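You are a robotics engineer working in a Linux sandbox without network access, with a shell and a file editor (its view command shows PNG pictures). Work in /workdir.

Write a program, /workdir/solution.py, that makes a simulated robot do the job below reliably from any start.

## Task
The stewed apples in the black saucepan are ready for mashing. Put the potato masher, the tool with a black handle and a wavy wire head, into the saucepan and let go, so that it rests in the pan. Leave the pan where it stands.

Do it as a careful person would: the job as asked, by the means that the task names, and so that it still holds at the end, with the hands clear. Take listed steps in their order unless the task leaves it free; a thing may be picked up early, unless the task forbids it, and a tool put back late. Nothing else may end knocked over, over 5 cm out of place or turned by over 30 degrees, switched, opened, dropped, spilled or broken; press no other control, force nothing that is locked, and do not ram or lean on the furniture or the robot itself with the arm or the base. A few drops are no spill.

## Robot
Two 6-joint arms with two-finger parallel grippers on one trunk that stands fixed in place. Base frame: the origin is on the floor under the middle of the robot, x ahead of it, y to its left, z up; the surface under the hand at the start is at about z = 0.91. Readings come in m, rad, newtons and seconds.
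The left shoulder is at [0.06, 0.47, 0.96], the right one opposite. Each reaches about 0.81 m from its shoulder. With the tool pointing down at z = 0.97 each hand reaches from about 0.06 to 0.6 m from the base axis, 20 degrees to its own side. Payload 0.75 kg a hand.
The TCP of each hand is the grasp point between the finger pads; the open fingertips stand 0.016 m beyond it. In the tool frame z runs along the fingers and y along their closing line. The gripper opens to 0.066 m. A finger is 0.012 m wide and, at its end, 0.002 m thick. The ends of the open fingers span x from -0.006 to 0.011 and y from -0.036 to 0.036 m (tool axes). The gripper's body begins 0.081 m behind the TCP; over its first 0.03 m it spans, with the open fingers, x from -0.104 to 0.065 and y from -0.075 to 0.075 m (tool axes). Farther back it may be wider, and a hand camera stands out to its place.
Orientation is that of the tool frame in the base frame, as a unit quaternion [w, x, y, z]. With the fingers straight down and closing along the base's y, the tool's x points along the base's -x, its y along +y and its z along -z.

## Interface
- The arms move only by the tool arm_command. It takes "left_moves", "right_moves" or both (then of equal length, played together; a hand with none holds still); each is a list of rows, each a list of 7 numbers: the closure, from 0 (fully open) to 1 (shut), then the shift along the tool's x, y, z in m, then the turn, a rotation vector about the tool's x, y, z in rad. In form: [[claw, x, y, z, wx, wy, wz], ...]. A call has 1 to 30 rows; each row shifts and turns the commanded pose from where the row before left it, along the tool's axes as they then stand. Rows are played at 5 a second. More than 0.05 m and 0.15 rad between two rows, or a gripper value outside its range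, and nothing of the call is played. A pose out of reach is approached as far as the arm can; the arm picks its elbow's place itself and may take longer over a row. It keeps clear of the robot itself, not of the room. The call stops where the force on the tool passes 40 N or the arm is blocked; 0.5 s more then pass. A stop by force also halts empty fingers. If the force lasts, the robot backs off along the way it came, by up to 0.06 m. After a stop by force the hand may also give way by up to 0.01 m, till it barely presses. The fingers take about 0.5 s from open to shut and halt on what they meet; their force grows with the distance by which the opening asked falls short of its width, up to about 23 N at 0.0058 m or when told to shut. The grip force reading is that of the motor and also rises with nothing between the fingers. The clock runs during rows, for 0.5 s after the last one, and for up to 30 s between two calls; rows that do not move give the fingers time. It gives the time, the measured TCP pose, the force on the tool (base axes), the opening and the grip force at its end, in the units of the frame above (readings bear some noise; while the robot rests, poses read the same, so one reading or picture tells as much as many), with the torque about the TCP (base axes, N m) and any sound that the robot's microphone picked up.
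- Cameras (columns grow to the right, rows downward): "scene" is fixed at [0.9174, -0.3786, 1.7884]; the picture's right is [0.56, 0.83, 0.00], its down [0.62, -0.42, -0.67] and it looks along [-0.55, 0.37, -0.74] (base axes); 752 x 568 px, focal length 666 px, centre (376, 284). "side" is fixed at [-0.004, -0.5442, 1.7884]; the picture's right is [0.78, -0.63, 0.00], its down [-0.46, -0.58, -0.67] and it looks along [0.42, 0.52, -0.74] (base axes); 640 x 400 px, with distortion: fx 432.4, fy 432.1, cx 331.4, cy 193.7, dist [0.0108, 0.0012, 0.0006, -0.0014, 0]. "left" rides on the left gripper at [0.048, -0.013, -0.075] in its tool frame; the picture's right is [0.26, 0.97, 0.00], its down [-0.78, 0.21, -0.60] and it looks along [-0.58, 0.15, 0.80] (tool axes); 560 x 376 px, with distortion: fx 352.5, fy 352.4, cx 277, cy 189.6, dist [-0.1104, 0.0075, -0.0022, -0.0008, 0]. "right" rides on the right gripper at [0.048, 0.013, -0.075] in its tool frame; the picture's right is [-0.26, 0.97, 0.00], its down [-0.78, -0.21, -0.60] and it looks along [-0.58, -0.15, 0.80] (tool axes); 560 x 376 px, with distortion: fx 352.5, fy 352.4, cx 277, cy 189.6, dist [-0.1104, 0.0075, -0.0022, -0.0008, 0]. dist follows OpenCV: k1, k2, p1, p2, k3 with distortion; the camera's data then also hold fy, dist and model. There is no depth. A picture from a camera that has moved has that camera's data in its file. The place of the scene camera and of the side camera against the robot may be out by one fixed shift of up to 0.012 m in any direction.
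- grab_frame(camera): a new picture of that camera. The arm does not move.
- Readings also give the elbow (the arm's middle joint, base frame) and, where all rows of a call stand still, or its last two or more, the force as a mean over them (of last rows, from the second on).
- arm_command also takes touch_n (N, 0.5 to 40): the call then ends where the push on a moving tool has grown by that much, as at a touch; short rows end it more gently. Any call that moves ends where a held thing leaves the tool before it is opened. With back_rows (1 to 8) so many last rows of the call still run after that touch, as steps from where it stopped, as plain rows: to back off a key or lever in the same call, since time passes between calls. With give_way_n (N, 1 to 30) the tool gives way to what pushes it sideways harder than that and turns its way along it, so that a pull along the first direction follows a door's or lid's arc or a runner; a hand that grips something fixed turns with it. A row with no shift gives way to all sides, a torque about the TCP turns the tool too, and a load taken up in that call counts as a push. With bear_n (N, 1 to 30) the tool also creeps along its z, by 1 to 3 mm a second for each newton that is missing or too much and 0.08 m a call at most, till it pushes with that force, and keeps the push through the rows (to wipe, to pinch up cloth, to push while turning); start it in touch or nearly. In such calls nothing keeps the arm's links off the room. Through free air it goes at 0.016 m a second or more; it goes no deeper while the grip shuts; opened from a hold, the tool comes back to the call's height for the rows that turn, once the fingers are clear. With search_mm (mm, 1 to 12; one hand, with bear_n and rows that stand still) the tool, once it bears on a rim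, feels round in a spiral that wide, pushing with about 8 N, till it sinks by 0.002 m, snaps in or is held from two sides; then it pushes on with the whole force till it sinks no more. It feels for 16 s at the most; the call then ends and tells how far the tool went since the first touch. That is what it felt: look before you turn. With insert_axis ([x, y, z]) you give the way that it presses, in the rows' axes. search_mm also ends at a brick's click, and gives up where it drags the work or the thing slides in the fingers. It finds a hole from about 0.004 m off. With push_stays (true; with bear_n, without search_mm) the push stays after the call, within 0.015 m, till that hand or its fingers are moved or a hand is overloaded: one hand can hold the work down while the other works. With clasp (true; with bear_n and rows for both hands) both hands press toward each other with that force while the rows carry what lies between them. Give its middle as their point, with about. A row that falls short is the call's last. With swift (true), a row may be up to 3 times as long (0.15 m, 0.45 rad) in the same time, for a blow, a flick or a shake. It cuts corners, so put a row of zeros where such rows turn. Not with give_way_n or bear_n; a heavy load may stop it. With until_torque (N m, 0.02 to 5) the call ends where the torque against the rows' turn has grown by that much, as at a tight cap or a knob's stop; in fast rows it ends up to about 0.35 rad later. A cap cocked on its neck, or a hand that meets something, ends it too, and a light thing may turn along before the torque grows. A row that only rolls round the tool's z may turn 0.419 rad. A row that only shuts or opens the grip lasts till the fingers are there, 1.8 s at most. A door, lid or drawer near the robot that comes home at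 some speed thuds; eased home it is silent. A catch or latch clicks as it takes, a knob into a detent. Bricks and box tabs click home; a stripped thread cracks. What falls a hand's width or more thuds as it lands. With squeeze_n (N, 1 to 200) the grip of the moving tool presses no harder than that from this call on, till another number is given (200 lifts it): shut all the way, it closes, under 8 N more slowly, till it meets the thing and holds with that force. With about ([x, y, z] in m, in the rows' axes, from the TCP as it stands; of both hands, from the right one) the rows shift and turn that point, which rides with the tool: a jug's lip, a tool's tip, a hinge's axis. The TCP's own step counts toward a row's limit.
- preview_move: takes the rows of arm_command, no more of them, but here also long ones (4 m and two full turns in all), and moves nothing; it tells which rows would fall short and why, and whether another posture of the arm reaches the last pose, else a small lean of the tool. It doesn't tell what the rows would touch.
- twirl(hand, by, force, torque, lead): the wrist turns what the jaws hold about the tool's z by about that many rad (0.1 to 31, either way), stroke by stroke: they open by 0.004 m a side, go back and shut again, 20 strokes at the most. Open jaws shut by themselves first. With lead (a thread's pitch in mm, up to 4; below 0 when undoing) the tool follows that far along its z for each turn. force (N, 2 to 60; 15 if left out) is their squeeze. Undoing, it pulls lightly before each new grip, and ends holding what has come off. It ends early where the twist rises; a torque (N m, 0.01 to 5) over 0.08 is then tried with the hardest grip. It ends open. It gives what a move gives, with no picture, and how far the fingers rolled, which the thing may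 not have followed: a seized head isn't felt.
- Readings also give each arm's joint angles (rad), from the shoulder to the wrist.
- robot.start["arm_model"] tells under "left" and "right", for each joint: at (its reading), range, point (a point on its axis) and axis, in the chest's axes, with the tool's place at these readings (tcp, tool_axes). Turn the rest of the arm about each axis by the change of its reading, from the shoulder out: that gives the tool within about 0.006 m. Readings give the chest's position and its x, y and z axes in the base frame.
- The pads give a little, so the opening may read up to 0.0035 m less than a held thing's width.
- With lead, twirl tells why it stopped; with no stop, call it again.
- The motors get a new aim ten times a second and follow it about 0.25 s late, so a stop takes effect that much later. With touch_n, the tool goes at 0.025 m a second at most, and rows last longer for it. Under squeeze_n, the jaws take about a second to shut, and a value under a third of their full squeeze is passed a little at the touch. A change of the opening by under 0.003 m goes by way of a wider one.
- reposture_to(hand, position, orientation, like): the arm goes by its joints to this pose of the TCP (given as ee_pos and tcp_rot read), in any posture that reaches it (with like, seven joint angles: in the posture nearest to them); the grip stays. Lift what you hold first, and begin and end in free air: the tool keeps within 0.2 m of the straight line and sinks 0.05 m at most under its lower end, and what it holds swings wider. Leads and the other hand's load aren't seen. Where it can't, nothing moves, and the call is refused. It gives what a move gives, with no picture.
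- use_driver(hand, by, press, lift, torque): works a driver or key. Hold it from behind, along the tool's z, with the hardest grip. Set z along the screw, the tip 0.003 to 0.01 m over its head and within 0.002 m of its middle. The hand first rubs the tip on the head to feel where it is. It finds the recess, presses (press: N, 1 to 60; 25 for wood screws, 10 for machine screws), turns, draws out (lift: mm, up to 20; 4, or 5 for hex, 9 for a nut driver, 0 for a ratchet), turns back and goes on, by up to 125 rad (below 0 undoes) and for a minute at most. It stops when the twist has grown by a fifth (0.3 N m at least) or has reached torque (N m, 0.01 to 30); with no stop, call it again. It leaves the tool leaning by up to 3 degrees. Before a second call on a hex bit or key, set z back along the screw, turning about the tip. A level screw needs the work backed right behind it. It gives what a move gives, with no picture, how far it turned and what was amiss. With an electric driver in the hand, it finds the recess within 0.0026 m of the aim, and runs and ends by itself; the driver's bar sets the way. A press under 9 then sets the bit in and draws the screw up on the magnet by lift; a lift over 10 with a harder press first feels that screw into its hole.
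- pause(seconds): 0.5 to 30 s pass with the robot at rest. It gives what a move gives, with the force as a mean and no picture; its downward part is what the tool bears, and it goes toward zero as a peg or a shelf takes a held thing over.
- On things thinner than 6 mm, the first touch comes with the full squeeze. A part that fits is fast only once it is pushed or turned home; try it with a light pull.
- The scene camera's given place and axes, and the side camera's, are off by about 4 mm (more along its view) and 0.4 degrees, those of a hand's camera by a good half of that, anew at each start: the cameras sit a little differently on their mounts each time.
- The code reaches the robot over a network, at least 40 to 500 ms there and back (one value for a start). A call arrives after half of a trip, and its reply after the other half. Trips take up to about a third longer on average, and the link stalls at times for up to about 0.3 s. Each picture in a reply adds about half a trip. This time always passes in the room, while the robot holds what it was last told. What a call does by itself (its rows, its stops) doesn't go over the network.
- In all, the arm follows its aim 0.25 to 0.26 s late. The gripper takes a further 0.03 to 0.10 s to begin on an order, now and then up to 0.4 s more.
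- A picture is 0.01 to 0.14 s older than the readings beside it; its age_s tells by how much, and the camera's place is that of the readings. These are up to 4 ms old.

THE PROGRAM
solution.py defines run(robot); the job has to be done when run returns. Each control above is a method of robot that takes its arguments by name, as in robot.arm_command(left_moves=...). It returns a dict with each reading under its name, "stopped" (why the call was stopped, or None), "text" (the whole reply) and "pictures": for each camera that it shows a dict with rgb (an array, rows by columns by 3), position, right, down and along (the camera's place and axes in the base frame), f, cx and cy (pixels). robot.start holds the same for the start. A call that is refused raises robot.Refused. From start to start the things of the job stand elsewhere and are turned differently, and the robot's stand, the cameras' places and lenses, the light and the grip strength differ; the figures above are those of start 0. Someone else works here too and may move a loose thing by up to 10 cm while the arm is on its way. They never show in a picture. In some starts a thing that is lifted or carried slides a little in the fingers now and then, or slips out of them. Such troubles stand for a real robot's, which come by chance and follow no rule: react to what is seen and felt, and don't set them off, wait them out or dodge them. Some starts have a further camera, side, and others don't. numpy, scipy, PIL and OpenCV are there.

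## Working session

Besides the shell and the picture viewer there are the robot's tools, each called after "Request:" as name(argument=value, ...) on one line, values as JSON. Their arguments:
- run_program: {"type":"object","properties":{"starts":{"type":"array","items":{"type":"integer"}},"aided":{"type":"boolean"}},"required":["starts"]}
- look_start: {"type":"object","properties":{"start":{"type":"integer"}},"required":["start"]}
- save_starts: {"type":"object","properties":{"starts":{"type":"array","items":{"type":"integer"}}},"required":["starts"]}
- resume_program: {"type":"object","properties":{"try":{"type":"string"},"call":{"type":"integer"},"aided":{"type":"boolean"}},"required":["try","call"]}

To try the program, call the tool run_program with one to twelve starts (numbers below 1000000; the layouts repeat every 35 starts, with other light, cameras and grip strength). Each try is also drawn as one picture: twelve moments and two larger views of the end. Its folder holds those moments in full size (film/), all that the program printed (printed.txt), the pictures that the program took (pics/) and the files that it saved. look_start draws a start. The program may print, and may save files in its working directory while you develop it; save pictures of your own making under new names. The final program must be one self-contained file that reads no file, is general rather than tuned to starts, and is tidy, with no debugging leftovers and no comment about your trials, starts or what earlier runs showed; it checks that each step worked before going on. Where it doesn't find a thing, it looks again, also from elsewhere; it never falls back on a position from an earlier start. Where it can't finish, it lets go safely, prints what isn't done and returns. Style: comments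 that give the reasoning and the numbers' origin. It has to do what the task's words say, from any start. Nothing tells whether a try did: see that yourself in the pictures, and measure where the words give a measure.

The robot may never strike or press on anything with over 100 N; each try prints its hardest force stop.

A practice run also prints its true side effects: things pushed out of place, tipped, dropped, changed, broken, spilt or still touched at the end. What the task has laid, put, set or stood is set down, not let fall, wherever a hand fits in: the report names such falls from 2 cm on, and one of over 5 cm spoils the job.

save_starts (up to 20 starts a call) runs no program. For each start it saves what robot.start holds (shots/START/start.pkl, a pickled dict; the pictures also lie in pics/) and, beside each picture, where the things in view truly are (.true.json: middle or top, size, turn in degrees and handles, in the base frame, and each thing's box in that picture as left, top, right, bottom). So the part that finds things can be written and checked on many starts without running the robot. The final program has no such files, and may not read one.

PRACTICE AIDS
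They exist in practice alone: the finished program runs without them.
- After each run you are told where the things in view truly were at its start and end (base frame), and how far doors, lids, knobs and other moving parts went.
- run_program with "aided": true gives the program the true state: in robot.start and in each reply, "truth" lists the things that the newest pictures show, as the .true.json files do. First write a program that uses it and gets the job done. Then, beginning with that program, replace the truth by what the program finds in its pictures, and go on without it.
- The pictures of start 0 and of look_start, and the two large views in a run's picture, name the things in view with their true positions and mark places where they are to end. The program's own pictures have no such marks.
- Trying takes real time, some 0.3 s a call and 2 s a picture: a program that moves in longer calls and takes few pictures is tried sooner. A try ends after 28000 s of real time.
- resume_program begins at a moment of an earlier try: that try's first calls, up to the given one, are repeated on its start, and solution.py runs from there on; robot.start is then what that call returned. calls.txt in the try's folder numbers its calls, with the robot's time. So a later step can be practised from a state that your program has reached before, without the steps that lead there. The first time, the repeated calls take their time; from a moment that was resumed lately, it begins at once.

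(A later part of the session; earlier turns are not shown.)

```bash
cd /workdir && ls && wc -l src/*.py && cat src/p1.py
```

```text
base_exp.py
build.sh
cal.py
clr.py
common.py
fing.py
fitpan.py
gr.py
lg.py
mont.py
pans.pkl
pics
runs
scenes.pkl
shots
solution.py
src
start0
t1.py
t2.py
t3.py
t4.py
t5.py
t6.py
t7.py
v
   45 src/dbg.py
  529 src/p1.py
  508 src/p1_old.py
  321 src/p2.py
  403 src/p3.py
 1806 total
"""Put the potato masher into the saucepan and let go.

The masher is longer than the pan is wide and its handle is the heavy end. It
stays in only with its head on the pan's floor near one wall and its handle
leaning on the opposite rim, so that is how it is set down. It is gripped at
its balance point. Where no arm can both take it that way and reach the pan,
it is first moved to a bare piece of the counter from which one can.

Masher and pan are found by fitting their shapes to the pictures: roughly with
the fixed cameras, then exactly with the camera of the hand that acts, whose
errors it shares with the fingers. Units are m and rad; a pose is a 4 x 4
matrix in the base frame, and most functions take whole arrays of them.
"""
from contextlib import suppress
from dataclasses import dataclass

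import cv2
import numpy as np
from numpy import radians
from numpy.linalg import inv, norm
from scipy.ndimage import maximum_filter1d
from scipy.spatial.transform import Rotation


# ------------------------------------------------------------------ geometry

X, Y, Z = np.eye(3)


def turn(axis, angle=1.0):
    """Rotation matrices for the rotation vectors angle * axis."""
    vector = np.asarray(angle, float)[..., None] * axis
    matrix = Rotation.from_rotvec(vector.reshape(-1, 3)).as_matrix()
    return matrix.reshape(vector.shape[:-1] + (3, 3))


def pose(rotation=np.eye(3), position=np.zeros(3)):
    position = np.asarray(position, float)
    shape = np.broadcast_shapes(rotation.shape[:-2], position.shape[:-1])
    result = np.zeros(shape + (4, 4))
    result[..., :3, :3] = rotation
    result[..., :3, 3] = position
    result[..., 3, 3] = 1
    return result


def shifted(frame, shift):
    return pose(position=shift) @ frame


def carried(frame, points):
    """Base coordinates of points that are given in a frame."""
    points = np.asarray(points, float)
    if points.ndim == 1:
        return frame[..., :3, :3] @ points + frame[..., :3, 3]
    return points @ np.swapaxes(frame[..., :3, :3], -1, -2) + frame[..., None, :3, 3]


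def xyz(x, y, z):
    return np.stack(np.broadcast_arrays(x, y, z), -1).astype(float)


def unit(vector):
    return vector / (norm(vector, axis=-1, keepdims=True) + 1e-12)


def grid(*values):
    """All combinations of the values, one flat array for each argument."""
    return [a.ravel() for a in np.meshgrid(*values, indexing="ij")]


def circle(radius, height=0.0, count=90):
    angle = np.linspace(0, 2 * np.pi, count, endpoint=False)
    return xyz(radius * np.cos(angle), radius * np.sin(angle), height)


# -------------------------------------------------------------------- shapes
# Sizes of the masher, the pan and the fingers are measured from pictures.

COUNTER = 0.91

# Masher frame: origin in the middle of the wavy head, x along the handle to
# its end, y across the wire frame.
HANDLE_X = np.linspace(0.143, 0.239, 13)
HANDLE_R = np.interp(HANDLE_X, [0.143, 0.16, 0.19, 0.226, 0.239],
                     [0.0137, 0.0145, 0.0136, 0.0158, 0.0151])
# Each end is a rounded ring: its x, its radius and that of the rounding.
HANDLE_ENDS = (0.140, 0.0085, 0.005), (0.241, 0.003, 0.012)
BALANCE = 0.158     # x of the centre of mass: the handle outweighs the wire
BEND = 0.0086       # radius of the head's four arches
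LYING_HEIGHT = COUNTER + 0.020      # of the balance point, on the counter
LYING_SLOPE = radians(-4)           # the head props the front up


def wire_points():
    """Points 5 mm apart along the wire. Its halves differ by half a turn."""
    arc = np.linspace(0, np.pi, 7)
    bend_y, bend_z = BEND * np.cos(arc), BEND * np.sin(arc)
    half = np.vstack([
        [(0.135, 0.004, 0), (0.127, 0.0056, 0), (0.1046, 0.0334, 0),
         (0.058, 0.0435, 0), (0, 0.0435, 0), (0, 4 * BEND, 0)],
        xyz(0, 3 * BEND + bend_y, -0.018 - bend_z),
        xyz(0, BEND + bend_y, 0.021 + bend_z),
        [(0, 0, 0)]])
    length = np.r_[0, np.cumsum(norm(np.diff(half, axis=0), axis=1))]
    steps = np.arange(0.002, length[-1], 0.005)
    half = np.stack([np.interp(steps, length, c) for c in half.T], -1)
    return np.vstack([half, half[::-1] * (1, -1, -1)])


WIRE = wire_points()
MASHER_POINTS = np.vstack([WIRE[::3], xyz(HANDLE_X, 0, 0)])
MASHER_RADII = np.r_[np.full(len(WIRE[::3]), 0.002), HANDLE_R]

# Pan frame: origin in the middle of the rim, x towards the pan's handle.
RIM_RADIUS = 0.101
RIM_HEIGHT = COUNTER + 0.118
PAN_DEPTH = 0.102
APPLE_DEPTH = 0.065
PAN_HANDLE = xyz(np.linspace(0.13, 0.28, 31), 0,
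                 np.interp(np.arange(31), [0, 16, 30], [-0.008, 0.012, 0.014]))
PAN_HANDLE_R = 0.014


def masher_pose(point, yaw, slope, roll, at=BALANCE):
    """The masher with its axis through point at x = at; yaw and slope are the
    handle's direction."""
    rotation = turn(Z, yaw) @ turn(-Y, slope) @ turn(X, roll)
    return pose(rotation, point - at * rotation[..., 0])


def lying_pose(x, y, yaw, roll=0.0):
    return masher_pose(xyz(x, y, LYING_HEIGHT), yaw, LYING_SLOPE, roll)


def masher_angles(masher):
    yaw, pitch, roll = Rotation.from_matrix(masher[:3, :3]).as_euler("ZYX")
    return yaw, -pitch, roll


def unrolled(masher):
    """The masher's frame, turned about its axis till its y is level."""
    along = masher[..., :3, 0]
    across = unit(np.cross(Z, along))
    return pose(np.stack([along, across, np.cross(along, across)], -1), masher[..., :3, 3])


def balance_frame(masher):
    return unrolled(masher) @ pose(position=BALANCE * X)


def apart(masher, other):
    """How far the head or the handle's end lies from that of the other pose."""
    ends = xyz([0, HANDLE_X[-1]], 0, 0)
    return norm(carried(masher, ends) - carried(other, ends), axis=-1).max(-1)


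def finger_points(opening, side, thickness=1.0):
    """Points on a finger's back (thickness 1) or pad (0) in the tool frame.
    It widens from its tip to 0.048 x 0.023 at 0.061 behind it."""
    along, across = grid(np.linspace(0, 1.15, 9), np.linspace(-1, 1, 3))
    x = (1 - along) * (0.0025 + 0.0075 * across) + along * 0.024 * across
    y = opening / 2 + thickness * (0.003 + 0.02 * along)
    return xyz(x, side * y, 0.016 - 0.061 * along)


# -------------------------------------------------------------------- seeing

def blurred(image, sigma):
    return cv2.GaussianBlur(image, (0, 0), sigma)


def ramp(value, low, high):
    return np.clip((value - low) / (high - low), 0, 1)


class View:
    """A picture with its camera model and the feature maps for the fits.

    The maps come in three levels, coarse to fine. For a hand's camera, tool
    and opening tell where the fingers hide the view.
    """

    def __init__(self, picture, tool=None, opening=None):
        self.origin = np.array(picture["position"], float)
        self.axes = np.array([picture[k] for k in ("right", "down", "along")], float)
        self.focal = np.array([picture["f"], picture.get("fy", picture["f"])])
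        self.centre = np.array([picture["cx"], picture["cy"]])
        self.distortion = picture.get("dist")
        self.on_hand = tool is not None
        self.pan = None
        rgb = np.ascontiguousarray(picture["rgb"], np.uint8)

        self.open = np.ones(rgb.shape[:2], np.float32)
        if self.on_hand:
            for side in (-1, 1):
                mount = xyz([-0.02, 0.028], side * (opening / 2 + 0.055), -0.058)
                finger = np.vstack([finger_points(opening, side, t) for t in (0, 1.4)] + [mount])
                self.hide(carried(tool, finger))

        # The bright part of a picture is mostly counter, which serves as the
        # white against which exposure and colour cast are taken out.
        grey = rgb.mean(2, dtype=np.float32)
        white = np.median(rgb[grey >= np.percentile(grey, 75)], axis=0).astype(np.float32)

        def lightness_and_yellow(image):
            log = np.log((image.astype(np.float32) + 12) / (white + 12))
            return log.mean(2), (log[..., 0] + log[..., 1]) / 2 - log[..., 2]

        # A median over twice the wire's width wipes the wire out. Against that
        # it is lighter or darker on plain ground and greyer on the apples.
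        self.light, yellow = lightness_and_yellow(blurred(rgb, 0.6))
        ground, ground_yellow = lightness_and_yellow(
            cv2.medianBlur(rgb, 31 if self.on_hand else 9))
        self.apples = ramp(ground_yellow, 0.2, 0.35)
        thin = (self.apples * ramp(ground_yellow - yellow, 0.12, 0.35)
                + (1 - self.apples) * ramp(abs(self.light - ground), 0.03, 0.16))

        self.blur = (7.0, 3.0, 1.2) if self.on_hand else (2.5, 1.4, 0.8)     # px
        wire_px = 2.5 if self.on_hand else 0.6
        widths = [np.hypot(b, wire_px) for b in self.blur]
        self.wires = [(blurred(thin, w) - blurred(thin, 3 * w)) * gain
                      for w, gain in zip(widths, (4.0, 2.6, 2.2))]
        # Apples count as light ground behind the black handle.
        self.grey = grey / white.mean() + 0.5 * ramp(yellow, 0.25, 0.5)
        self.greys = [blurred(self.grey, b) for b in self.blur]
        # The bare rim is bright in blue, where apples and pan are both dark.
        blue = rgb[..., 2].astype(np.float32)
        self.blues = [np.log(blurred(blue, b) + 12) for b in self.blur]
        # The direction of edges, as a doubled angle so that a wire's two add up.
        fine = np.log(blurred(blue, 0.7) + 0.25 * white[2])
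        dx, dy = cv2.Sobel(fine, -1, 1, 0) / 8, cv2.Sobel(fine, -1, 0, 1) / 8
        edges = np.dstack([dy * dy - dx * dx, -2 * dx * dy]) / (dx * dx + dy * dy + 0.03 ** 2)[..., None]
        self.wires = [np.dstack([wires, gain * blurred(edges, b)])
                      for wires, b, gain in zip(self.wires, self.blur, (2.2, 1.6, 1.4))]

    def project(self, points):
        local = (points - self.origin) @ self.axes.T
        depth = np.maximum(local[..., 2], 1e-3)
        x, y = local[..., 0] / depth, local[..., 1] / depth
        if self.distortion is not None:
            k1, k2, p1, p2, k3 = self.distortion
            # Capped, as the polynomial folds back outside the picture.
            x, y = np.clip(x, -9, 9), np.clip(y, -9, 9)
            r = np.minimum(x * x + y * y, 1.6)
            gain = 1 + r * (k1 + r * (k2 + r * k3))
            x, y = (x * gain + 2 * p1 * x * y + p2 * (r + 2 * x * x),
                    y * gain + 2 * p2 * x * y + p1 * (r + 2 * y * y))
        return (np.stack([x, y], -1) * self.focal + self.centre).astype(np.float32)

    def sample(self, image, points, border=cv2.BORDER_REPLICATE):
        pixels = self.project(points)
        table = pixels.reshape(-1, pixels.shape[-2], 2)
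        # cv2.remap takes fewer than 32768 rows at a time.
        parts = [cv2.remap(image, table[i:i + 30000], None, cv2.INTER_LINEAR, borderMode=border)
                 for i in range(0, len(table), 30000)]
        return np.vstack(parts).reshape(pixels.shape[:-1] + image.shape[2:])

    def shows(self, points):
        """1 for points in view and 0 for those that are hidden."""
        shown = self.sample(self.open, points, cv2.BORDER_CONSTANT)
        if self.pan is None:
            return shown
        # The part of the line of sight under the rim, seen from above, must
        # not cross the pan's wall.
        start, sight = points - self.pan[:3, 3], self.origin - points
        start, run = start[..., :2], sight[..., :2] * np.maximum(-start[..., 2:] / sight[..., 2:], 0)
        share = np.clip(-(start * run).sum(-1) / ((run * run).sum(-1) + 1e-9), 0, 1)
        nearest = norm(start + share[..., None] * run, axis=-1)
        farthest = np.maximum(norm(start, axis=-1), norm(start + run, axis=-1))
        return shown * ((nearest > RIM_RADIUS) | (farthest < RIM_RADIUS))

    def align(self, seen, pan):
        """Correct the camera's pose so that the pan it has seen is at pan."""
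        correction = pan @ inv(seen)
        self.origin, self.axes = carried(correction, self.origin), self.axes @ correction[:3, :3].T
        self.pan = pan
        # The pan's handle would pass for the masher's, and its rim for wire.
        self.hide(carried(pan, (PAN_HANDLE[:, None] + circle(PAN_HANDLE_R + 0.004, count=8)).reshape(-1, 3)))
        rim = self.project(carried(pan, circle(RIM_RADIUS))).round().astype(np.int32)
        for wires, blur in zip(self.wires, self.blur):
            cv2.polylines(wires, [rim], True, 0, round(2 * blur) + (8 if self.on_hand else 2))

    def hide(self, points):
        """Leave out the part of the picture that a convex thing takes up."""
        outline = cv2.convexHull(self.project(points).round().astype(np.int32))
        cv2.fillConvexPoly(self.open, outline, 0)

    def blur_size(self, points, level):
        """The length that the blur of a level spans at these points."""
        distance = norm(points - self.origin, axis=-1, keepdims=True)
        return distance * self.blur[level] / self.focal[0]


def seen_mean(values, shown, least):
    """Mean over the points in view; it fades where under a share least are."""
    return (values * shown).sum(-1) / np.maximum(shown.sum(-1), least * shown.shape[-1])


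def both(first, second):
    """A mean of two cues in which the weaker counts double."""
    return (first + second + np.minimum(first, second)) / 3


def wire_match(view, masher, level):
    """How well something thin lies under the wire and runs its way."""
    points = carried(masher, WIRE)
    thin, straight, slant = np.moveaxis(view.sample(view.wires[level], points), -1, 0)
    u, v = np.moveaxis(unit(np.gradient(view.project(points), axis=-2)), -1, 0)
    aligned = straight * (u * u - v * v) + slant * 2 * u * v
    found = both(np.clip(thin, -0.3, 1.2), np.clip(aligned, -0.3, 1.2))
    return seen_mean(found, view.shows(points), 0.15 if view.on_hand else 0.5)


def handle_outline(masher, eye, side):
    """Points on one side of the handle's outline as seen from eye, and the
    outward directions there."""
    base, axis = masher[..., None, :3, 3], masher[..., None, :3, 0]
    to_eye = np.cross(axis, np.cross(eye - base, axis))
    near = np.minimum(HANDLE_R[:, None] / norm(to_eye, axis=-1, keepdims=True), 1)
    across = unit(np.cross(axis, to_eye))
    outward = [near * unit(to_eye) + side * np.sqrt(1 - near ** 2) * across]
    points = [base + HANDLE_X[:, None] * axis + HANDLE_R[:, None] * outward[0]]
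    fan = radians([[15], [45], [75]])
    for facing, (x, ring, rounding) in zip((-1, 1), HANDLE_ENDS):
        centre = base + x * axis
        ahead = facing * np.cross(across, unit(centre - eye))
        outward.append(side * np.cos(fan) * across + np.sin(fan) * ahead)
        radial = unit(np.cross(axis, np.cross(outward[-1], axis)))
        points.append(centre + ring * radial + rounding * outward[-1])
    return np.concatenate(points, -2), np.concatenate(outward, -2)


def handle_match(view, masher, level):
    """How well the handle's outline parts dark inside from lighter outside.
    An edge that lacks its partner on the other side counts half."""
    contrast, shown = [], []
    for side in (-1, 1):
        outline, outward = handle_outline(masher, view.origin, side)
        step = 1.5 * view.blur_size(outline, level) * outward
        inside = view.sample(view.greys[level], outline - step)
        outside = view.sample(view.greys[level], outline + step)
        contrast.append(np.clip(1.7 * (outside - inside) / (outside + 0.08), -0.2, 1.2))
        shown.append(view.shows(outline + step))
    excess = (contrast[0] - contrast[1]) * shown[0] * shown[1] / 2
    contrast = [contrast[0] - np.maximum(excess, 0), contrast[1] + np.minimum(excess, 0)]
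    return seen_mean(np.concatenate(contrast, -1), np.concatenate(shown, -1),
                     0.3 if view.on_hand else 0.8)


def masher_match(views, masher, level=2):
    """From 0.5 to 0.9 for a masher in plain view, and less for anything else.
    The best two views count, as it may be hidden in the others."""
    matches = np.sort([both(wire_match(view, masher, level), handle_match(view, masher, level))
                       for view in views], axis=0)[-2:]
    return 0.3 * matches[0] + 0.7 * matches[-1]


def rim_match(view, pan, level=2):
    """How well a light line runs along the rim. Outside it there may be
    counter, which is lighter still, so that side is not held against it."""
    centre = pan[..., None, :3, 3]
    points = carried(pan, circle(RIM_RADIUS))
    tangent = np.cross(pan[..., None, :3, 2], points - centre)
    outward = unit(np.cross(points - view.origin, tangent))
    step = (0.002 + 2 * view.blur_size(points, level)) * outward
    inner, rim, outer = (view.sample(view.blues[level], points + k * step) for k in (-1, 0, 1))
    scale = (0.15, 0.3, 0.45)[level]
    over_inner, over_outer = np.tanh((rim - inner) / scale), np.tanh((rim - outer) / scale)
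    line = np.maximum(np.minimum(over_inner, over_outer), 0)
    return seen_mean(0.3 * over_inner + line, view.shows(points), 0.45)


def fit(match, guess, frame, spread, tries=1500):
    """The pose near guess that matches best, and its match.

    spread holds the expected errors of guess: three shifts and three turns
    about the axes of frame. A cloud of trial poses is drawn together round
    its best members (the cross-entropy method), from blurred to sharp maps.
    """
    random = np.random.default_rng(0)
    local = inv(frame) @ guess

    def poses(errors):
        errors = errors * spread
        return frame @ pose(turn(errors[..., 3:]), errors[..., :3]) @ local

    cloud = random.normal(size=(tries, 6)) * random.uniform(0.1, 1.4, (tries, 1))
    for level in [0] * 4 + [1] * 6 + [2] * 12:
        # An error of twice the spread has to gain 0.03 in match.
        merit = match(poses(cloud), level) - 0.0075 * (cloud ** 2).sum(1)
        best = cloud[np.argsort(-merit)[:30]]
        scatter = 1.7 * np.cov(best.T) + 1e-4 * np.eye(6)
        cloud = np.vstack([best[:5], random.multivariate_normal(best[:15].mean(0), scatter, 220)])
    result = poses(best[0])
    return result, float(match(result, 2))


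def fit_masher(views, guess, frame, spread):
    return fit(lambda masher, level: masher_match(views, masher, level), guess, frame, spread)


def best_mashers(views, guesses, spread, keep):
    """Fit the few best of many guesses that differ from one another."""
    merit = np.concatenate([masher_match(views, guesses[i:i + 4000], 0)
                            for i in range(0, len(guesses), 4000)])
    fits = []
    for _ in range(keep):
        i = merit.argmax()
        fits.append(fit_masher(views, guesses[i], balance_frame(guesses[i]), spread)[0])
        merit[apart(guesses, guesses[i]) < 0.025] = -1
    return fits


# A map of the counter in 5 mm cells, out to beyond the arms' reach.
CELL = 0.005
MAP_X, MAP_Y = np.meshgrid(np.arange(0.1, 1.15, CELL), np.arange(-0.9, 0.9, CELL), indexing="ij")


def mashers_on_counter(view):
    """The likeliest poses of a masher that lies on the counter."""
    cells = xyz(MAP_X, MAP_Y, LYING_HEIGHT)
    grey = view.sample(view.greys[2], cells)
    # Only the middles of dark patches as thick as the handle are tried, and only
    # in mostly light surroundings, which leaves out the robot's black table.
    core = cv2.dilate(grey, np.ones((3, 3)))
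    around = cv2.medianBlur((100 * grey).clip(0, 255).astype(np.uint8), 21) / 100
    merit = (around - core) / (around + 0.1) * view.shows(cells) * (core < 0.45) * (around > 0.25)
    merit *= merit > cv2.dilate(merit, np.ones((3, 3))) - 0.03
    spots = np.argsort(-merit, axis=None)[:800]
    spot, yaw = grid(spots, radians(np.arange(0, 360, 6)))
    guesses = masher_pose(cells.reshape(-1, 3)[spot] - 0.002 * Z, yaw, LYING_SLOPE, 0.0,
                          at=HANDLE_X.mean())
    # The head can also lie on a slanting edge, so the roll is left wide.
    return best_mashers([view], guesses, [0.006, 0.004, 0.001, 0.4, 0.02, 0.06], keep=3)


def mashers_at_rim(views, pan):
    """The likeliest poses of a masher that touches the rim.

    With its head or its handle's end down, in the pan or outside, the place
    where it touches fixes its slope. Else it lies level across the pan.
    """
    random = np.random.default_rng(0)
    head_down = random.uniform(0.155, 0.205, 10000)
    end_down = random.uniform(0.0, 0.12, 10000)
    level = random.uniform(0.16, 0.24, 4000)
    at = np.r_[head_down, end_down, level]
    slope = np.r_[np.arcsin(0.085 / head_down), -np.arcsin(0.105 / (0.24 - end_down)),
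                  0.012 / level]
    bearing = random.uniform(0, 2 * np.pi, len(at))
    yaw = bearing + random.normal(0, 0.3, len(at)) + np.pi * (random.random(len(at)) < 0.25)
    point = pan[:3, 3] + xyz(RIM_RADIUS * np.cos(bearing), RIM_RADIUS * np.sin(bearing),
                             np.where(at > HANDLE_X[0], 0.016, 0.004))
    guesses = masher_pose(point, yaw, slope, random.normal(0, 0.4, len(at)), at[:, None])
    return best_mashers(views, guesses, [0.008, 0.005, 0.002, 0.4, 0.03, 0.08], keep=4)


def fit_pan(view, guess, reach):
    """The upright pan within reach of guess, by its rim: (pose, match)."""
    steps = np.arange(-reach, reach + 1e-6, 0.004)
    guesses = shifted(guess, xyz(*grid(steps, steps), 0))
    guess = guesses[rim_match(view, guesses, 1).argmax()]
    return fit(lambda pan, level: rim_match(view, pan, max(level, 1)), guess, guess,
               [0.004, 0.004, 0.002, 0, 0, 0], tries=300)


def find_pan(view):
    """The rim round the largest patch of apple colour: (pose, match)."""
    cells = xyz(MAP_X, MAP_Y, RIM_HEIGHT - APPLE_DEPTH / 2)
    share = blurred(view.sample(view.apples, cells) * view.shows(cells), 0.04 / CELL)
    # Wood is yellow too, but goes on beyond the size of a pan.
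    merit = share - blurred(share, 0.1 / CELL)
    fits = []
    for _ in range(3):
        spot = np.unravel_index(merit.argmax(), merit.shape)
        pan, match = fit_pan(view, pose(position=(*cells[spot][:2], RIM_HEIGHT)), 0.06)
        fits.append((pan, match * ramp(share[spot], 0.1, 0.3)))
        merit[norm(cells - cells[spot], axis=-1) < 0.12] = -1
    return max(fits, key=lambda found: found[1])


def pan_handle_match(view, pan):
    """How well a long edge runs along each side of the pan's handle. The
    inside is mostly darker, though against the black table not always."""
    bar = carried(pan, PAN_HANDLE)
    across = unit(np.cross(pan[..., None, :3, 0], bar - view.origin))
    offsets = np.arange(0.004, 0.019, 0.002)[:, None, None, None]
    light = np.array([view.sample(view.light, bar + side * offsets * across) for side in (-1, 1)])
    edges = (np.tanh((light[:, 2:] - light[:, :-2]) / 0.15) * view.shows(bar)).mean(-1)
    return edges.max(1).min(0) + abs(edges).max(1).min(0)


def pan_heading(sightings):
    """The direction of the pan's handle from pairs of a view and the pan in it."""
    headings = radians(np.arange(0, 360, 1.5))
    merit = sum(pan_handle_match(view, pose(turn(Z, headings), pan[:3, 3]))
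                for view, pan in sightings)
    return headings[(np.roll(merit, 1) + merit + np.roll(merit, -1)).argmax()]


def extent(area):
    """For each cell of a map, how far the area extends round it."""
    return cv2.distanceTransform(area.astype(np.uint8), cv2.DIST_L2, 5) * CELL


def bare_counter(view, masher):
    """For each map cell, how far bare counter extends round it.

    Bare is what can be reached from the masher's place without crossing an
    edge in the picture; the hob, the floor and all things have such edges.
    """
    light = blurred(view.light, 1.0)
    slope = np.hypot(cv2.Sobel(light, -1, 1, 0), cv2.Sobel(light, -1, 0, 1)) / 8
    plain = cv2.erode(((slope < 0.022) & (view.greys[1] > 0.4)).astype(np.float32), np.ones((3, 3)))
    cells = xyz(MAP_X, MAP_Y, COUNTER)
    plain = view.sample(plain, cells, cv2.BORDER_CONSTANT) > 0.9
    # The masher's place takes in its shadow.
    own = norm(cells[:, :, None, :2] - carried(masher, MASHER_POINTS)[:, :2], axis=-1).min(-1) < 0.04
    _, parts = cv2.connectedComponents((extent(plain & ~own) > 0.008).astype(np.uint8), connectivity=4)
    # Strips under 0.11 wide, like the hob's panel, are not counter.
    wide = np.intersect1d(parts[extent(~own) < 0.03], parts[extent(plain & ~own) > 0.055])
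    counter = np.isin(parts, [*wide, parts.flat[extent(plain & ~own).argmax()]]) & plain
    # The masher's place counts too, as far as counter encloses it.
    enclosed = extent(extent(~counter) < 0.15) > 0.145
    bare = (extent(~counter) < 0.008) | (enclosed & (extent(~own) < 0.008))
    # Specks of grain are not things.
    _, parts, sizes, _ = cv2.connectedComponentsWithStats((~bare).astype(np.uint8))
    return extent(bare | (sizes[parts, cv2.CC_STAT_AREA] < 16))
```

```bash
cd /workdir && cat src/p2.py
```

```text
# ------------------------------------------------------------------ the arms
# Link lengths and joint ranges are those of robot.start["arm_model"].

SHOULDERS = {"right": np.array([0.06, -0.47, 0.96]), "left": np.array([0.06, 0.47, 0.96])}
UPPER_ARM, FOREARM, WRIST_TO_TCP = 0.3058, 0.300, 0.200
FULL_OPENING = 0.066
CAMERA_PLACE = np.array([0.048, 0, -0.075])     # in the tool frame
CAMERA_TILT = radians(33)                       # of its line of sight to the TCP

# Balls (x, y, z, radius) in the tool frame that cover the hand behind the
# fingers: their rail, the housing, the camera and the wrist.
HAND_BALLS = np.array(
    [(x, y, -0.093, 0.012) for x in (-0.02, 0.02) for y in np.linspace(-0.065, 0.065, 5)]
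    + [(-0.08, 0, -0.107, 0.028), (0.045, -0.012, -0.09, 0.023), (0.045, 0.012, -0.09, 0.023),
       (0, 0, -0.14, 0.04), (0, 0, -0.2, 0.04)])
FOREARM_RADIUS = 0.03


def joints(tool, hand):
    """Waist, upper arm from upright, elbow from straight and the three wrist
    angles, elbow up and wrist bent down as at the start."""
    wrist = carried(tool, -WRIST_TO_TCP * Z) - SHOULDERS[hand]
    x, y, z = np.moveaxis(wrist, -1, 0)
    cosine = (x * x + y * y + z * z - UPPER_ARM ** 2 - FOREARM ** 2) / (2 * UPPER_ARM * FOREARM)
    waist, elbow = np.arctan2(y, x), np.arccos(np.clip(cosine, -1, 1))
    upper = np.arctan2(np.hypot(x, y), z) - np.arctan2(
        FOREARM * np.sin(elbow), UPPER_ARM + FOREARM * np.cos(elbow))
    rest = turn(-Y, upper + elbow) @ turn(-Z, waist) @ tool[..., :3, :3]
    return np.stack([waist, upper, elbow,
                     np.arctan2(rest[..., 1, 2], rest[..., 0, 2]),
                     np.arccos(np.clip(rest[..., 2, 2], -1, 1)),
                     np.arctan2(rest[..., 2, 1], -rest[..., 2, 0])], -1)


def elbow_place(angles, hand):
    upper_arm = turn(Z, angles[..., 0]) @ turn(Y, angles[..., 1])
    return SHOULDERS[hand] + UPPER_ARM * upper_arm[..., 2]


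def tool_pose(angles, hand):
    waist, upper, elbow, twist, bend, roll = np.moveaxis(angles, -1, 0)
    forearm = turn(Z, waist) @ turn(Y, upper + elbow)
    tool = forearm @ turn(Z, twist) @ turn(Y, bend) @ turn(Z, roll)
    return pose(tool, elbow_place(angles, hand) + FOREARM * forearm[..., 2]
                + WRIST_TO_TCP * tool[..., 2])


def raised(tool, hand, height):
    """The tool swung up by the shoulder alone, which needs no more reach."""
    out = (tool[..., :3, 3] - SHOULDERS[hand]) * (1, 1, 0)
    swing = turn(unit(np.cross(out, Z)), height / norm(out, axis=-1))
    return pose(swing, SHOULDERS[hand]) @ shifted(tool, -SHOULDERS[hand])


def arm_balls(tool, hand):
    """Centres and radii of balls that cover the hand and the forearm."""
    centres = carried(tool, HAND_BALLS[:, :3])
    wrist, elbow = centres[..., -1:, :], elbow_place(joints(tool, hand), hand)[..., None, :]
    forearm = wrist + np.linspace(0.15, 1, 7)[:, None] * (elbow - wrist)
    return np.concatenate([centres, forearm], -2), np.r_[HAND_BALLS[:, 3], [FOREARM_RADIUS] * 7]


def both_fingers(opening):
    return np.vstack([finger_points(opening, side) for side in (-1, 1)])


# ------------------------------------------------------------------ planning

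GRASP_OPENING = 0.048       # 10 mm to spare on each side of the handle
RELEASE_OPENING = 0.040     # frees the handle without reaching to the rim
CLUTTER = COUNTER + 0.07    # top of the knobs and tools that lie about
# The head's middle lies this far beyond the pan's. At 0.075 it meets the wall,
# and under 0.04 the balance point is outside the rim.
HEAD_OFFSET = 0.066


def cost(value, easy, limit):
    """Nothing up to easy and 1 at the limit. It rises steeply for a quarter of
    that span more, which leaves room for corrections, and is then infinite."""
    share = np.maximum((value - easy) / (limit - easy), 0)
    return np.where(share > 1.25, np.inf, share ** 2 + 10 * np.maximum(share - 1, 0))


def posture_cost(tool, hand):
    """The limits lie about 0.1 rad inside the joints' ranges. They also
    keep the elbow and the wrist from straightening, where the arm
    loses a direction of movement and its force reading runs wild."""
    _, upper, elbow, twist, bend, roll = np.moveaxis(joints(tool, hand), -1, 0)
    return (cost(upper, 1.15, 1.35) + cost(elbow, 0.85, 0.5) + cost(elbow, 2.1, 2.5)
            + cost(abs(twist), 1.4, 2.6) + cost(bend, 0.55, 0.2) + cost(bend, 1.9, 2.12)
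            + cost(abs(roll), 2.2, 2.85))


def gap_to_pan(points, pan):
    """Distance of points from the pan's wall, floor and handle."""
    x, y, z = np.moveaxis(carried(inv(pan), points), -1, 0)
    out = np.hypot(x, y) - RIM_RADIUS
    wall = np.hypot(out, np.maximum(z, 0)) - 0.002
    floor = np.where(out < 0, z + PAN_DEPTH, np.inf)
    along = np.clip(x, RIM_RADIUS + PAN_HANDLE_R, PAN_HANDLE[-1, 0])
    height = np.interp(along, PAN_HANDLE[:, 0], PAN_HANDLE[:, 2])
    handle = np.sqrt((x - along) ** 2 + y ** 2 + (z - height) ** 2) - PAN_HANDLE_R
    return np.minimum(np.minimum(wall, floor), handle)


@dataclass
class Scene:
    masher: np.ndarray
    pan: np.ndarray
    bare: np.ndarray        # as from bare_counter

    def bare_round(self, points):
        cell = np.round((points[..., :2] - (MAP_X[0, 0], MAP_Y[0, 0])) / CELL).astype(int)
        cell = np.clip(cell, 0, np.array(MAP_X.shape) - 1)
        return self.bare[cell[..., 0], cell[..., 1]]

    def headroom(self, points):
        """Height over the counter or over whatever may lie on it."""
        return points[..., 2] - np.where(self.bare_round(points) > 0, COUNTER, CLUTTER)


def reach_cost(tool, hand, scene, opening):
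    """Cost of the posture and of coming near the pan and the counter."""
    total = posture_cost(tool, hand)
    possible = np.isfinite(total)
    tool = tool[possible]
    centres, radii = arm_balls(tool, hand)
    fingers = carried(tool, both_fingers(opening))
    total[possible] += (
        cost(gap_to_pan(fingers, scene.pan).min(-1), 0.010, 0.002)
        + cost((gap_to_pan(centres, scene.pan) - radii).min(-1), 0.04, 0.012)
        + cost((centres[..., 2] - radii).min(-1) - COUNTER, 0.04, 0.02)
        + cost((scene.headroom(centres) - radii).min(-1), 0.01, -0.05))
    return total


def crowding(grips):
    """Cost of the hand's body coming near the masher that it grips."""
    centres = carried(grips, HAND_BALLS[:, :3])[:, :, None]
    gaps = norm(centres - MASHER_POINTS, axis=-1) - MASHER_RADII - HAND_BALLS[:, 3:]
    return cost(gaps.min((1, 2)), 0.02, 0.004)


def make_grips():
    """Tool poses at the balance point, in the frame of a masher that isn't
    rolled, and their costs.

    The fingers close across the handle. They may lean along it (towards the
    head if positive) and a little to its side, with the camera either way.
    """
    lean, tilt, camera = grid(radians(np.arange(-50, 35, 8)), radians(np.arange(-16, 17, 8)), [1, -1])
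    down = turn(Z, np.pi / 2 * (1 - camera)) @ turn(X, np.pi)
    grips = pose(turn(X, tilt) @ turn(Y, lean) @ down, BALANCE * X)
    costs = cost(abs(tilt), 0, radians(17)) + crowding(grips)
    # For putting it into the pan, the camera has to see the head.
    blindness = np.where(camera > 0, cost(lean, radians(22), radians(8)), np.inf)
    return grips[costs < 2], costs[costs < 2], blindness[costs < 2]


GRIPS, GRIP_COSTS, GRIP_BLINDNESS = make_grips()


def look_pose(tool, hand, point):
    """The tool 0.1 higher, with the wrist bent till the camera faces point."""
    bends = pose(turn(Y, radians(np.arange(0, 46, 5))), -WRIST_TO_TCP * Z)
    tools = tool @ bends @ pose(position=WRIST_TO_TCP * Z)
    tools = raised(tools, hand, tool[2, 3] + 0.1 - tools[:, 2, 3])
    x, _, z = (carried(inv(tools), point) - CAMERA_PLACE).T
    costs = abs(np.arctan2(-x, z) - CAMERA_TILT) + 0.1 * posture_cost(tools, hand)
    return tools[costs.argmin()]


def grip_costs(masher, hand, scene):
    """Cost of taking up or laying down the masher with each of GRIPS."""
    tool = unrolled(masher)[..., None, :, :] @ GRIPS
    return GRIP_COSTS + reach_cost(tool, hand, scene, GRASP_OPENING)


def make_releases():
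    """Poses of the masher in the pan's frame at which to let go, and costs.

    The head is 6 mm over the floor. The handle is as close over the rim, or up
    to 16 mm where a finger needs the room.
    """
    bearing, roll, gap = grid(radians(np.arange(30, 331, 10)), radians(np.arange(-70, 71, 10)),
                              [0.006, 0.011, 0.016, 0.021])
    lowest = carried(masher_pose(np.zeros(3), 0, radians(28), roll, at=0), WIRE)[..., 2].min(-1)
    head = xyz(-HEAD_OFFSET * np.cos(bearing), -HEAD_OFFSET * np.sin(bearing),
               -PAN_DEPTH + 0.008 - lowest)
    run, rise = HEAD_OFFSET + RIM_RADIUS, -head[:, 2]
    slope = np.arctan2(rise, run) + (HANDLE_R.min() + gap) / np.hypot(rise, run)
    costs = cost(gap, 0.004, 0.022) + cost(abs(roll), 0.2, 1.6) + cost(np.cos(bearing), 0.5, 0.92)
    return masher_pose(head, bearing, slope, roll, at=0), costs


RELEASES, RELEASE_COSTS = make_releases()
# Drawn back and up from its release by this much, in its own frame, the head
# is 0.04 from the wall and can pass up or down.
ENTRY = 0.035


def entry_pose(masher):
    return shifted(masher, ENTRY * masher[..., :3, 0] + 0.012 * Z)


def release_costs(grip, hand, scene):
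    """Cost of each of RELEASES for a tool at grip in the masher's frame."""
    masher = scene.pan @ RELEASES
    return (RELEASE_COSTS + reach_cost(masher @ grip, hand, scene, RELEASE_OPENING)
            + 0.3 * posture_cost(entry_pose(masher) @ grip, hand))


def rests_in(masher, pan):
    """Whether the head is down in the pan and the balance point inside the rim."""
    head, balance = carried(inv(pan) @ masher, xyz([0, BALANCE], 0, 0))
    return head[2] < -0.04 and norm(head[:2]) < RIM_RADIUS and norm(balance[:2]) < RIM_RADIUS


def parking_costs(spots, scene):
    """Lying poses should be on bare counter, off the pan and not far away."""
    points = carried(spots, MASHER_POINTS)
    # Taken at the rim's height, the gap also keeps it from under the pan's handle.
    points[..., 2] = RIM_HEIGHT
    way = carried(spots, BALANCE * X) - carried(scene.masher, BALANCE * X)
    return (cost((scene.bare_round(points) - MASHER_RADII).min(-1), 0.04, 0.01)
            + cost((gap_to_pan(points, scene.pan) - MASHER_RADII).min(-1), 0.06, 0.03)
            + 0.5 * norm(way, axis=-1))


def parking_spots(scene):
    """The usable lying poses within the arms' reach, and their costs."""
    spots = lying_pose(*grid(np.arange(0.25, 0.7, 0.025), np.arange(-0.5, 0.51, 0.025),
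                             radians(np.arange(0, 360, 15))))
    costs = parking_costs(spots, scene)
    return spots[np.isfinite(costs)], costs[np.isfinite(costs)]


@dataclass
class Plan:
    """A grip and what to do with it: put the masher into the pan, unless a
    parking spot is given, or a tool pose to drag it to."""
    cost: float
    hand: str
    grip: np.ndarray
    parking: np.ndarray = None
    drag_to: np.ndarray = None


def plan_carry(scene, detour):
    """The first step of the cheapest way into the pan. It may lead over one
    or two parking spots, each of which costs detour on top."""
    taking, placing, plans = {}, {}, []
    for hand in SHOULDERS:
        taking[hand] = grip_costs(scene.masher, hand, scene)
        placing[hand] = GRIP_BLINDNESS.copy()
        for grip in np.flatnonzero(np.isfinite(GRIP_BLINDNESS)):
            placing[hand][grip] += release_costs(GRIPS[grip], hand, scene).min()
        costs = taking[hand] + placing[hand]
        plans.append(Plan(costs.min(), hand, GRIPS[costs.argmin()]))

    spots, spot_costs = parking_spots(scene)
    if len(spots) and min(plan.cost for plan in plans) > detour:
        at_spots = {hand: grip_costs(spots, hand, scene) for hand in SHOULDERS}

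        def by_way_of_spots(rest):
            """For each hand, spot and grip: the cost from holding it so, if
            the rest after taking it up again costs rest[hand][grip]."""
            onward = np.min([(at_spots[hand] + rest[hand]).min(1) for hand in SHOULDERS], 0)
            return {hand: at_spots[hand] + (detour + spot_costs + onward)[:, None]
                    for hand in SHOULDERS}

        once = by_way_of_spots(placing)
        parking = by_way_of_spots({hand: np.minimum(placing[hand], once[hand].min(0))
                                   for hand in SHOULDERS})
        for hand in SHOULDERS:
            costs = taking[hand] + parking[hand]
            spot, grip = np.unravel_index(costs.argmin(), costs.shape)
            plans.append(Plan(costs.min(), hand, GRIPS[grip], spots[spot]))
    return min(plans, key=lambda plan: plan.cost)


def plan_drag(scene, hand):
    """Pinch the head's upper arches or the handle's end, and drag the masher
    to where its balance point can be gripped."""
    head = carried(scene.masher, WIRE[WIRE[:, 0] == 0])
    arches = head[head[:, 2] > head[:, 2].max() - 0.02]
    yaw, pitch = grid(radians(np.arange(0, 360, 6)), radians(np.arange(18, 91, 3)))
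    at_head = pose(turn(Z, yaw) @ turn(Y, np.pi / 2 + pitch), (arches.min(0) + arches.max(0)) / 2)
    # Fingers that close askew on the head swing the masher round.
    askew = np.sin(2 * (yaw - masher_angles(scene.masher)[0])) ** 2
    at_end = unrolled(scene.masher) @ shifted(GRIPS, (0.225 - BALANCE) * X)
    tools = np.concatenate([at_head, at_end])
    costs = (np.r_[0.3 + 0.5 * askew, GRIP_COSTS] + reach_cost(tools, hand, scene, FULL_OPENING)
             + crowding(inv(scene.masher) @ tools))
    tool = tools[costs.argmin()]

    # As the arm folds, an outstretched hand has to point down more.
    bearing, length, dip = grid(radians(np.arange(0, 360, 10)), [0.08, 0.12, 0.16, 0.2, 0.24],
                                radians([0, 15, 30]))
    ways = xyz(length * np.cos(bearing), length * np.sin(bearing), 0)
    spots = shifted(scene.masher, ways)
    totals = (costs.min() + dip + parking_costs(spots, scene)
              + np.min([grip_costs(spots, other, scene).min(1) for other in SHOULDERS], 0))
    gap = gap_to_pan(carried(scene.masher, MASHER_POINTS), scene.pan).min()
    for share in (0.25, 0.5, 0.75, 1):
        goals = shifted(tool @ pose(turn(Y, share * dip)), share * ways)
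        points = carried(shifted(scene.masher, share * ways), MASHER_POINTS)
        totals += reach_cost(goals, hand, scene, FULL_OPENING) / 4
        totals[gap_to_pan(points, scene.pan).min(-1) < min(gap, 0.02)] = np.inf
    return Plan(totals.min(), hand, inv(unrolled(scene.masher)) @ tool, drag_to=goals[totals.argmin()])


def make_plan(scene, detour):
    plan = plan_carry(scene, detour)
    if plan.cost > 3 + detour:
        drag = min((plan_drag(scene, hand) for hand in SHOULDERS), key=lambda plan: plan.cost)
        if drag.cost + 2 * detour < plan.cost:
            return drag
    return plan
```

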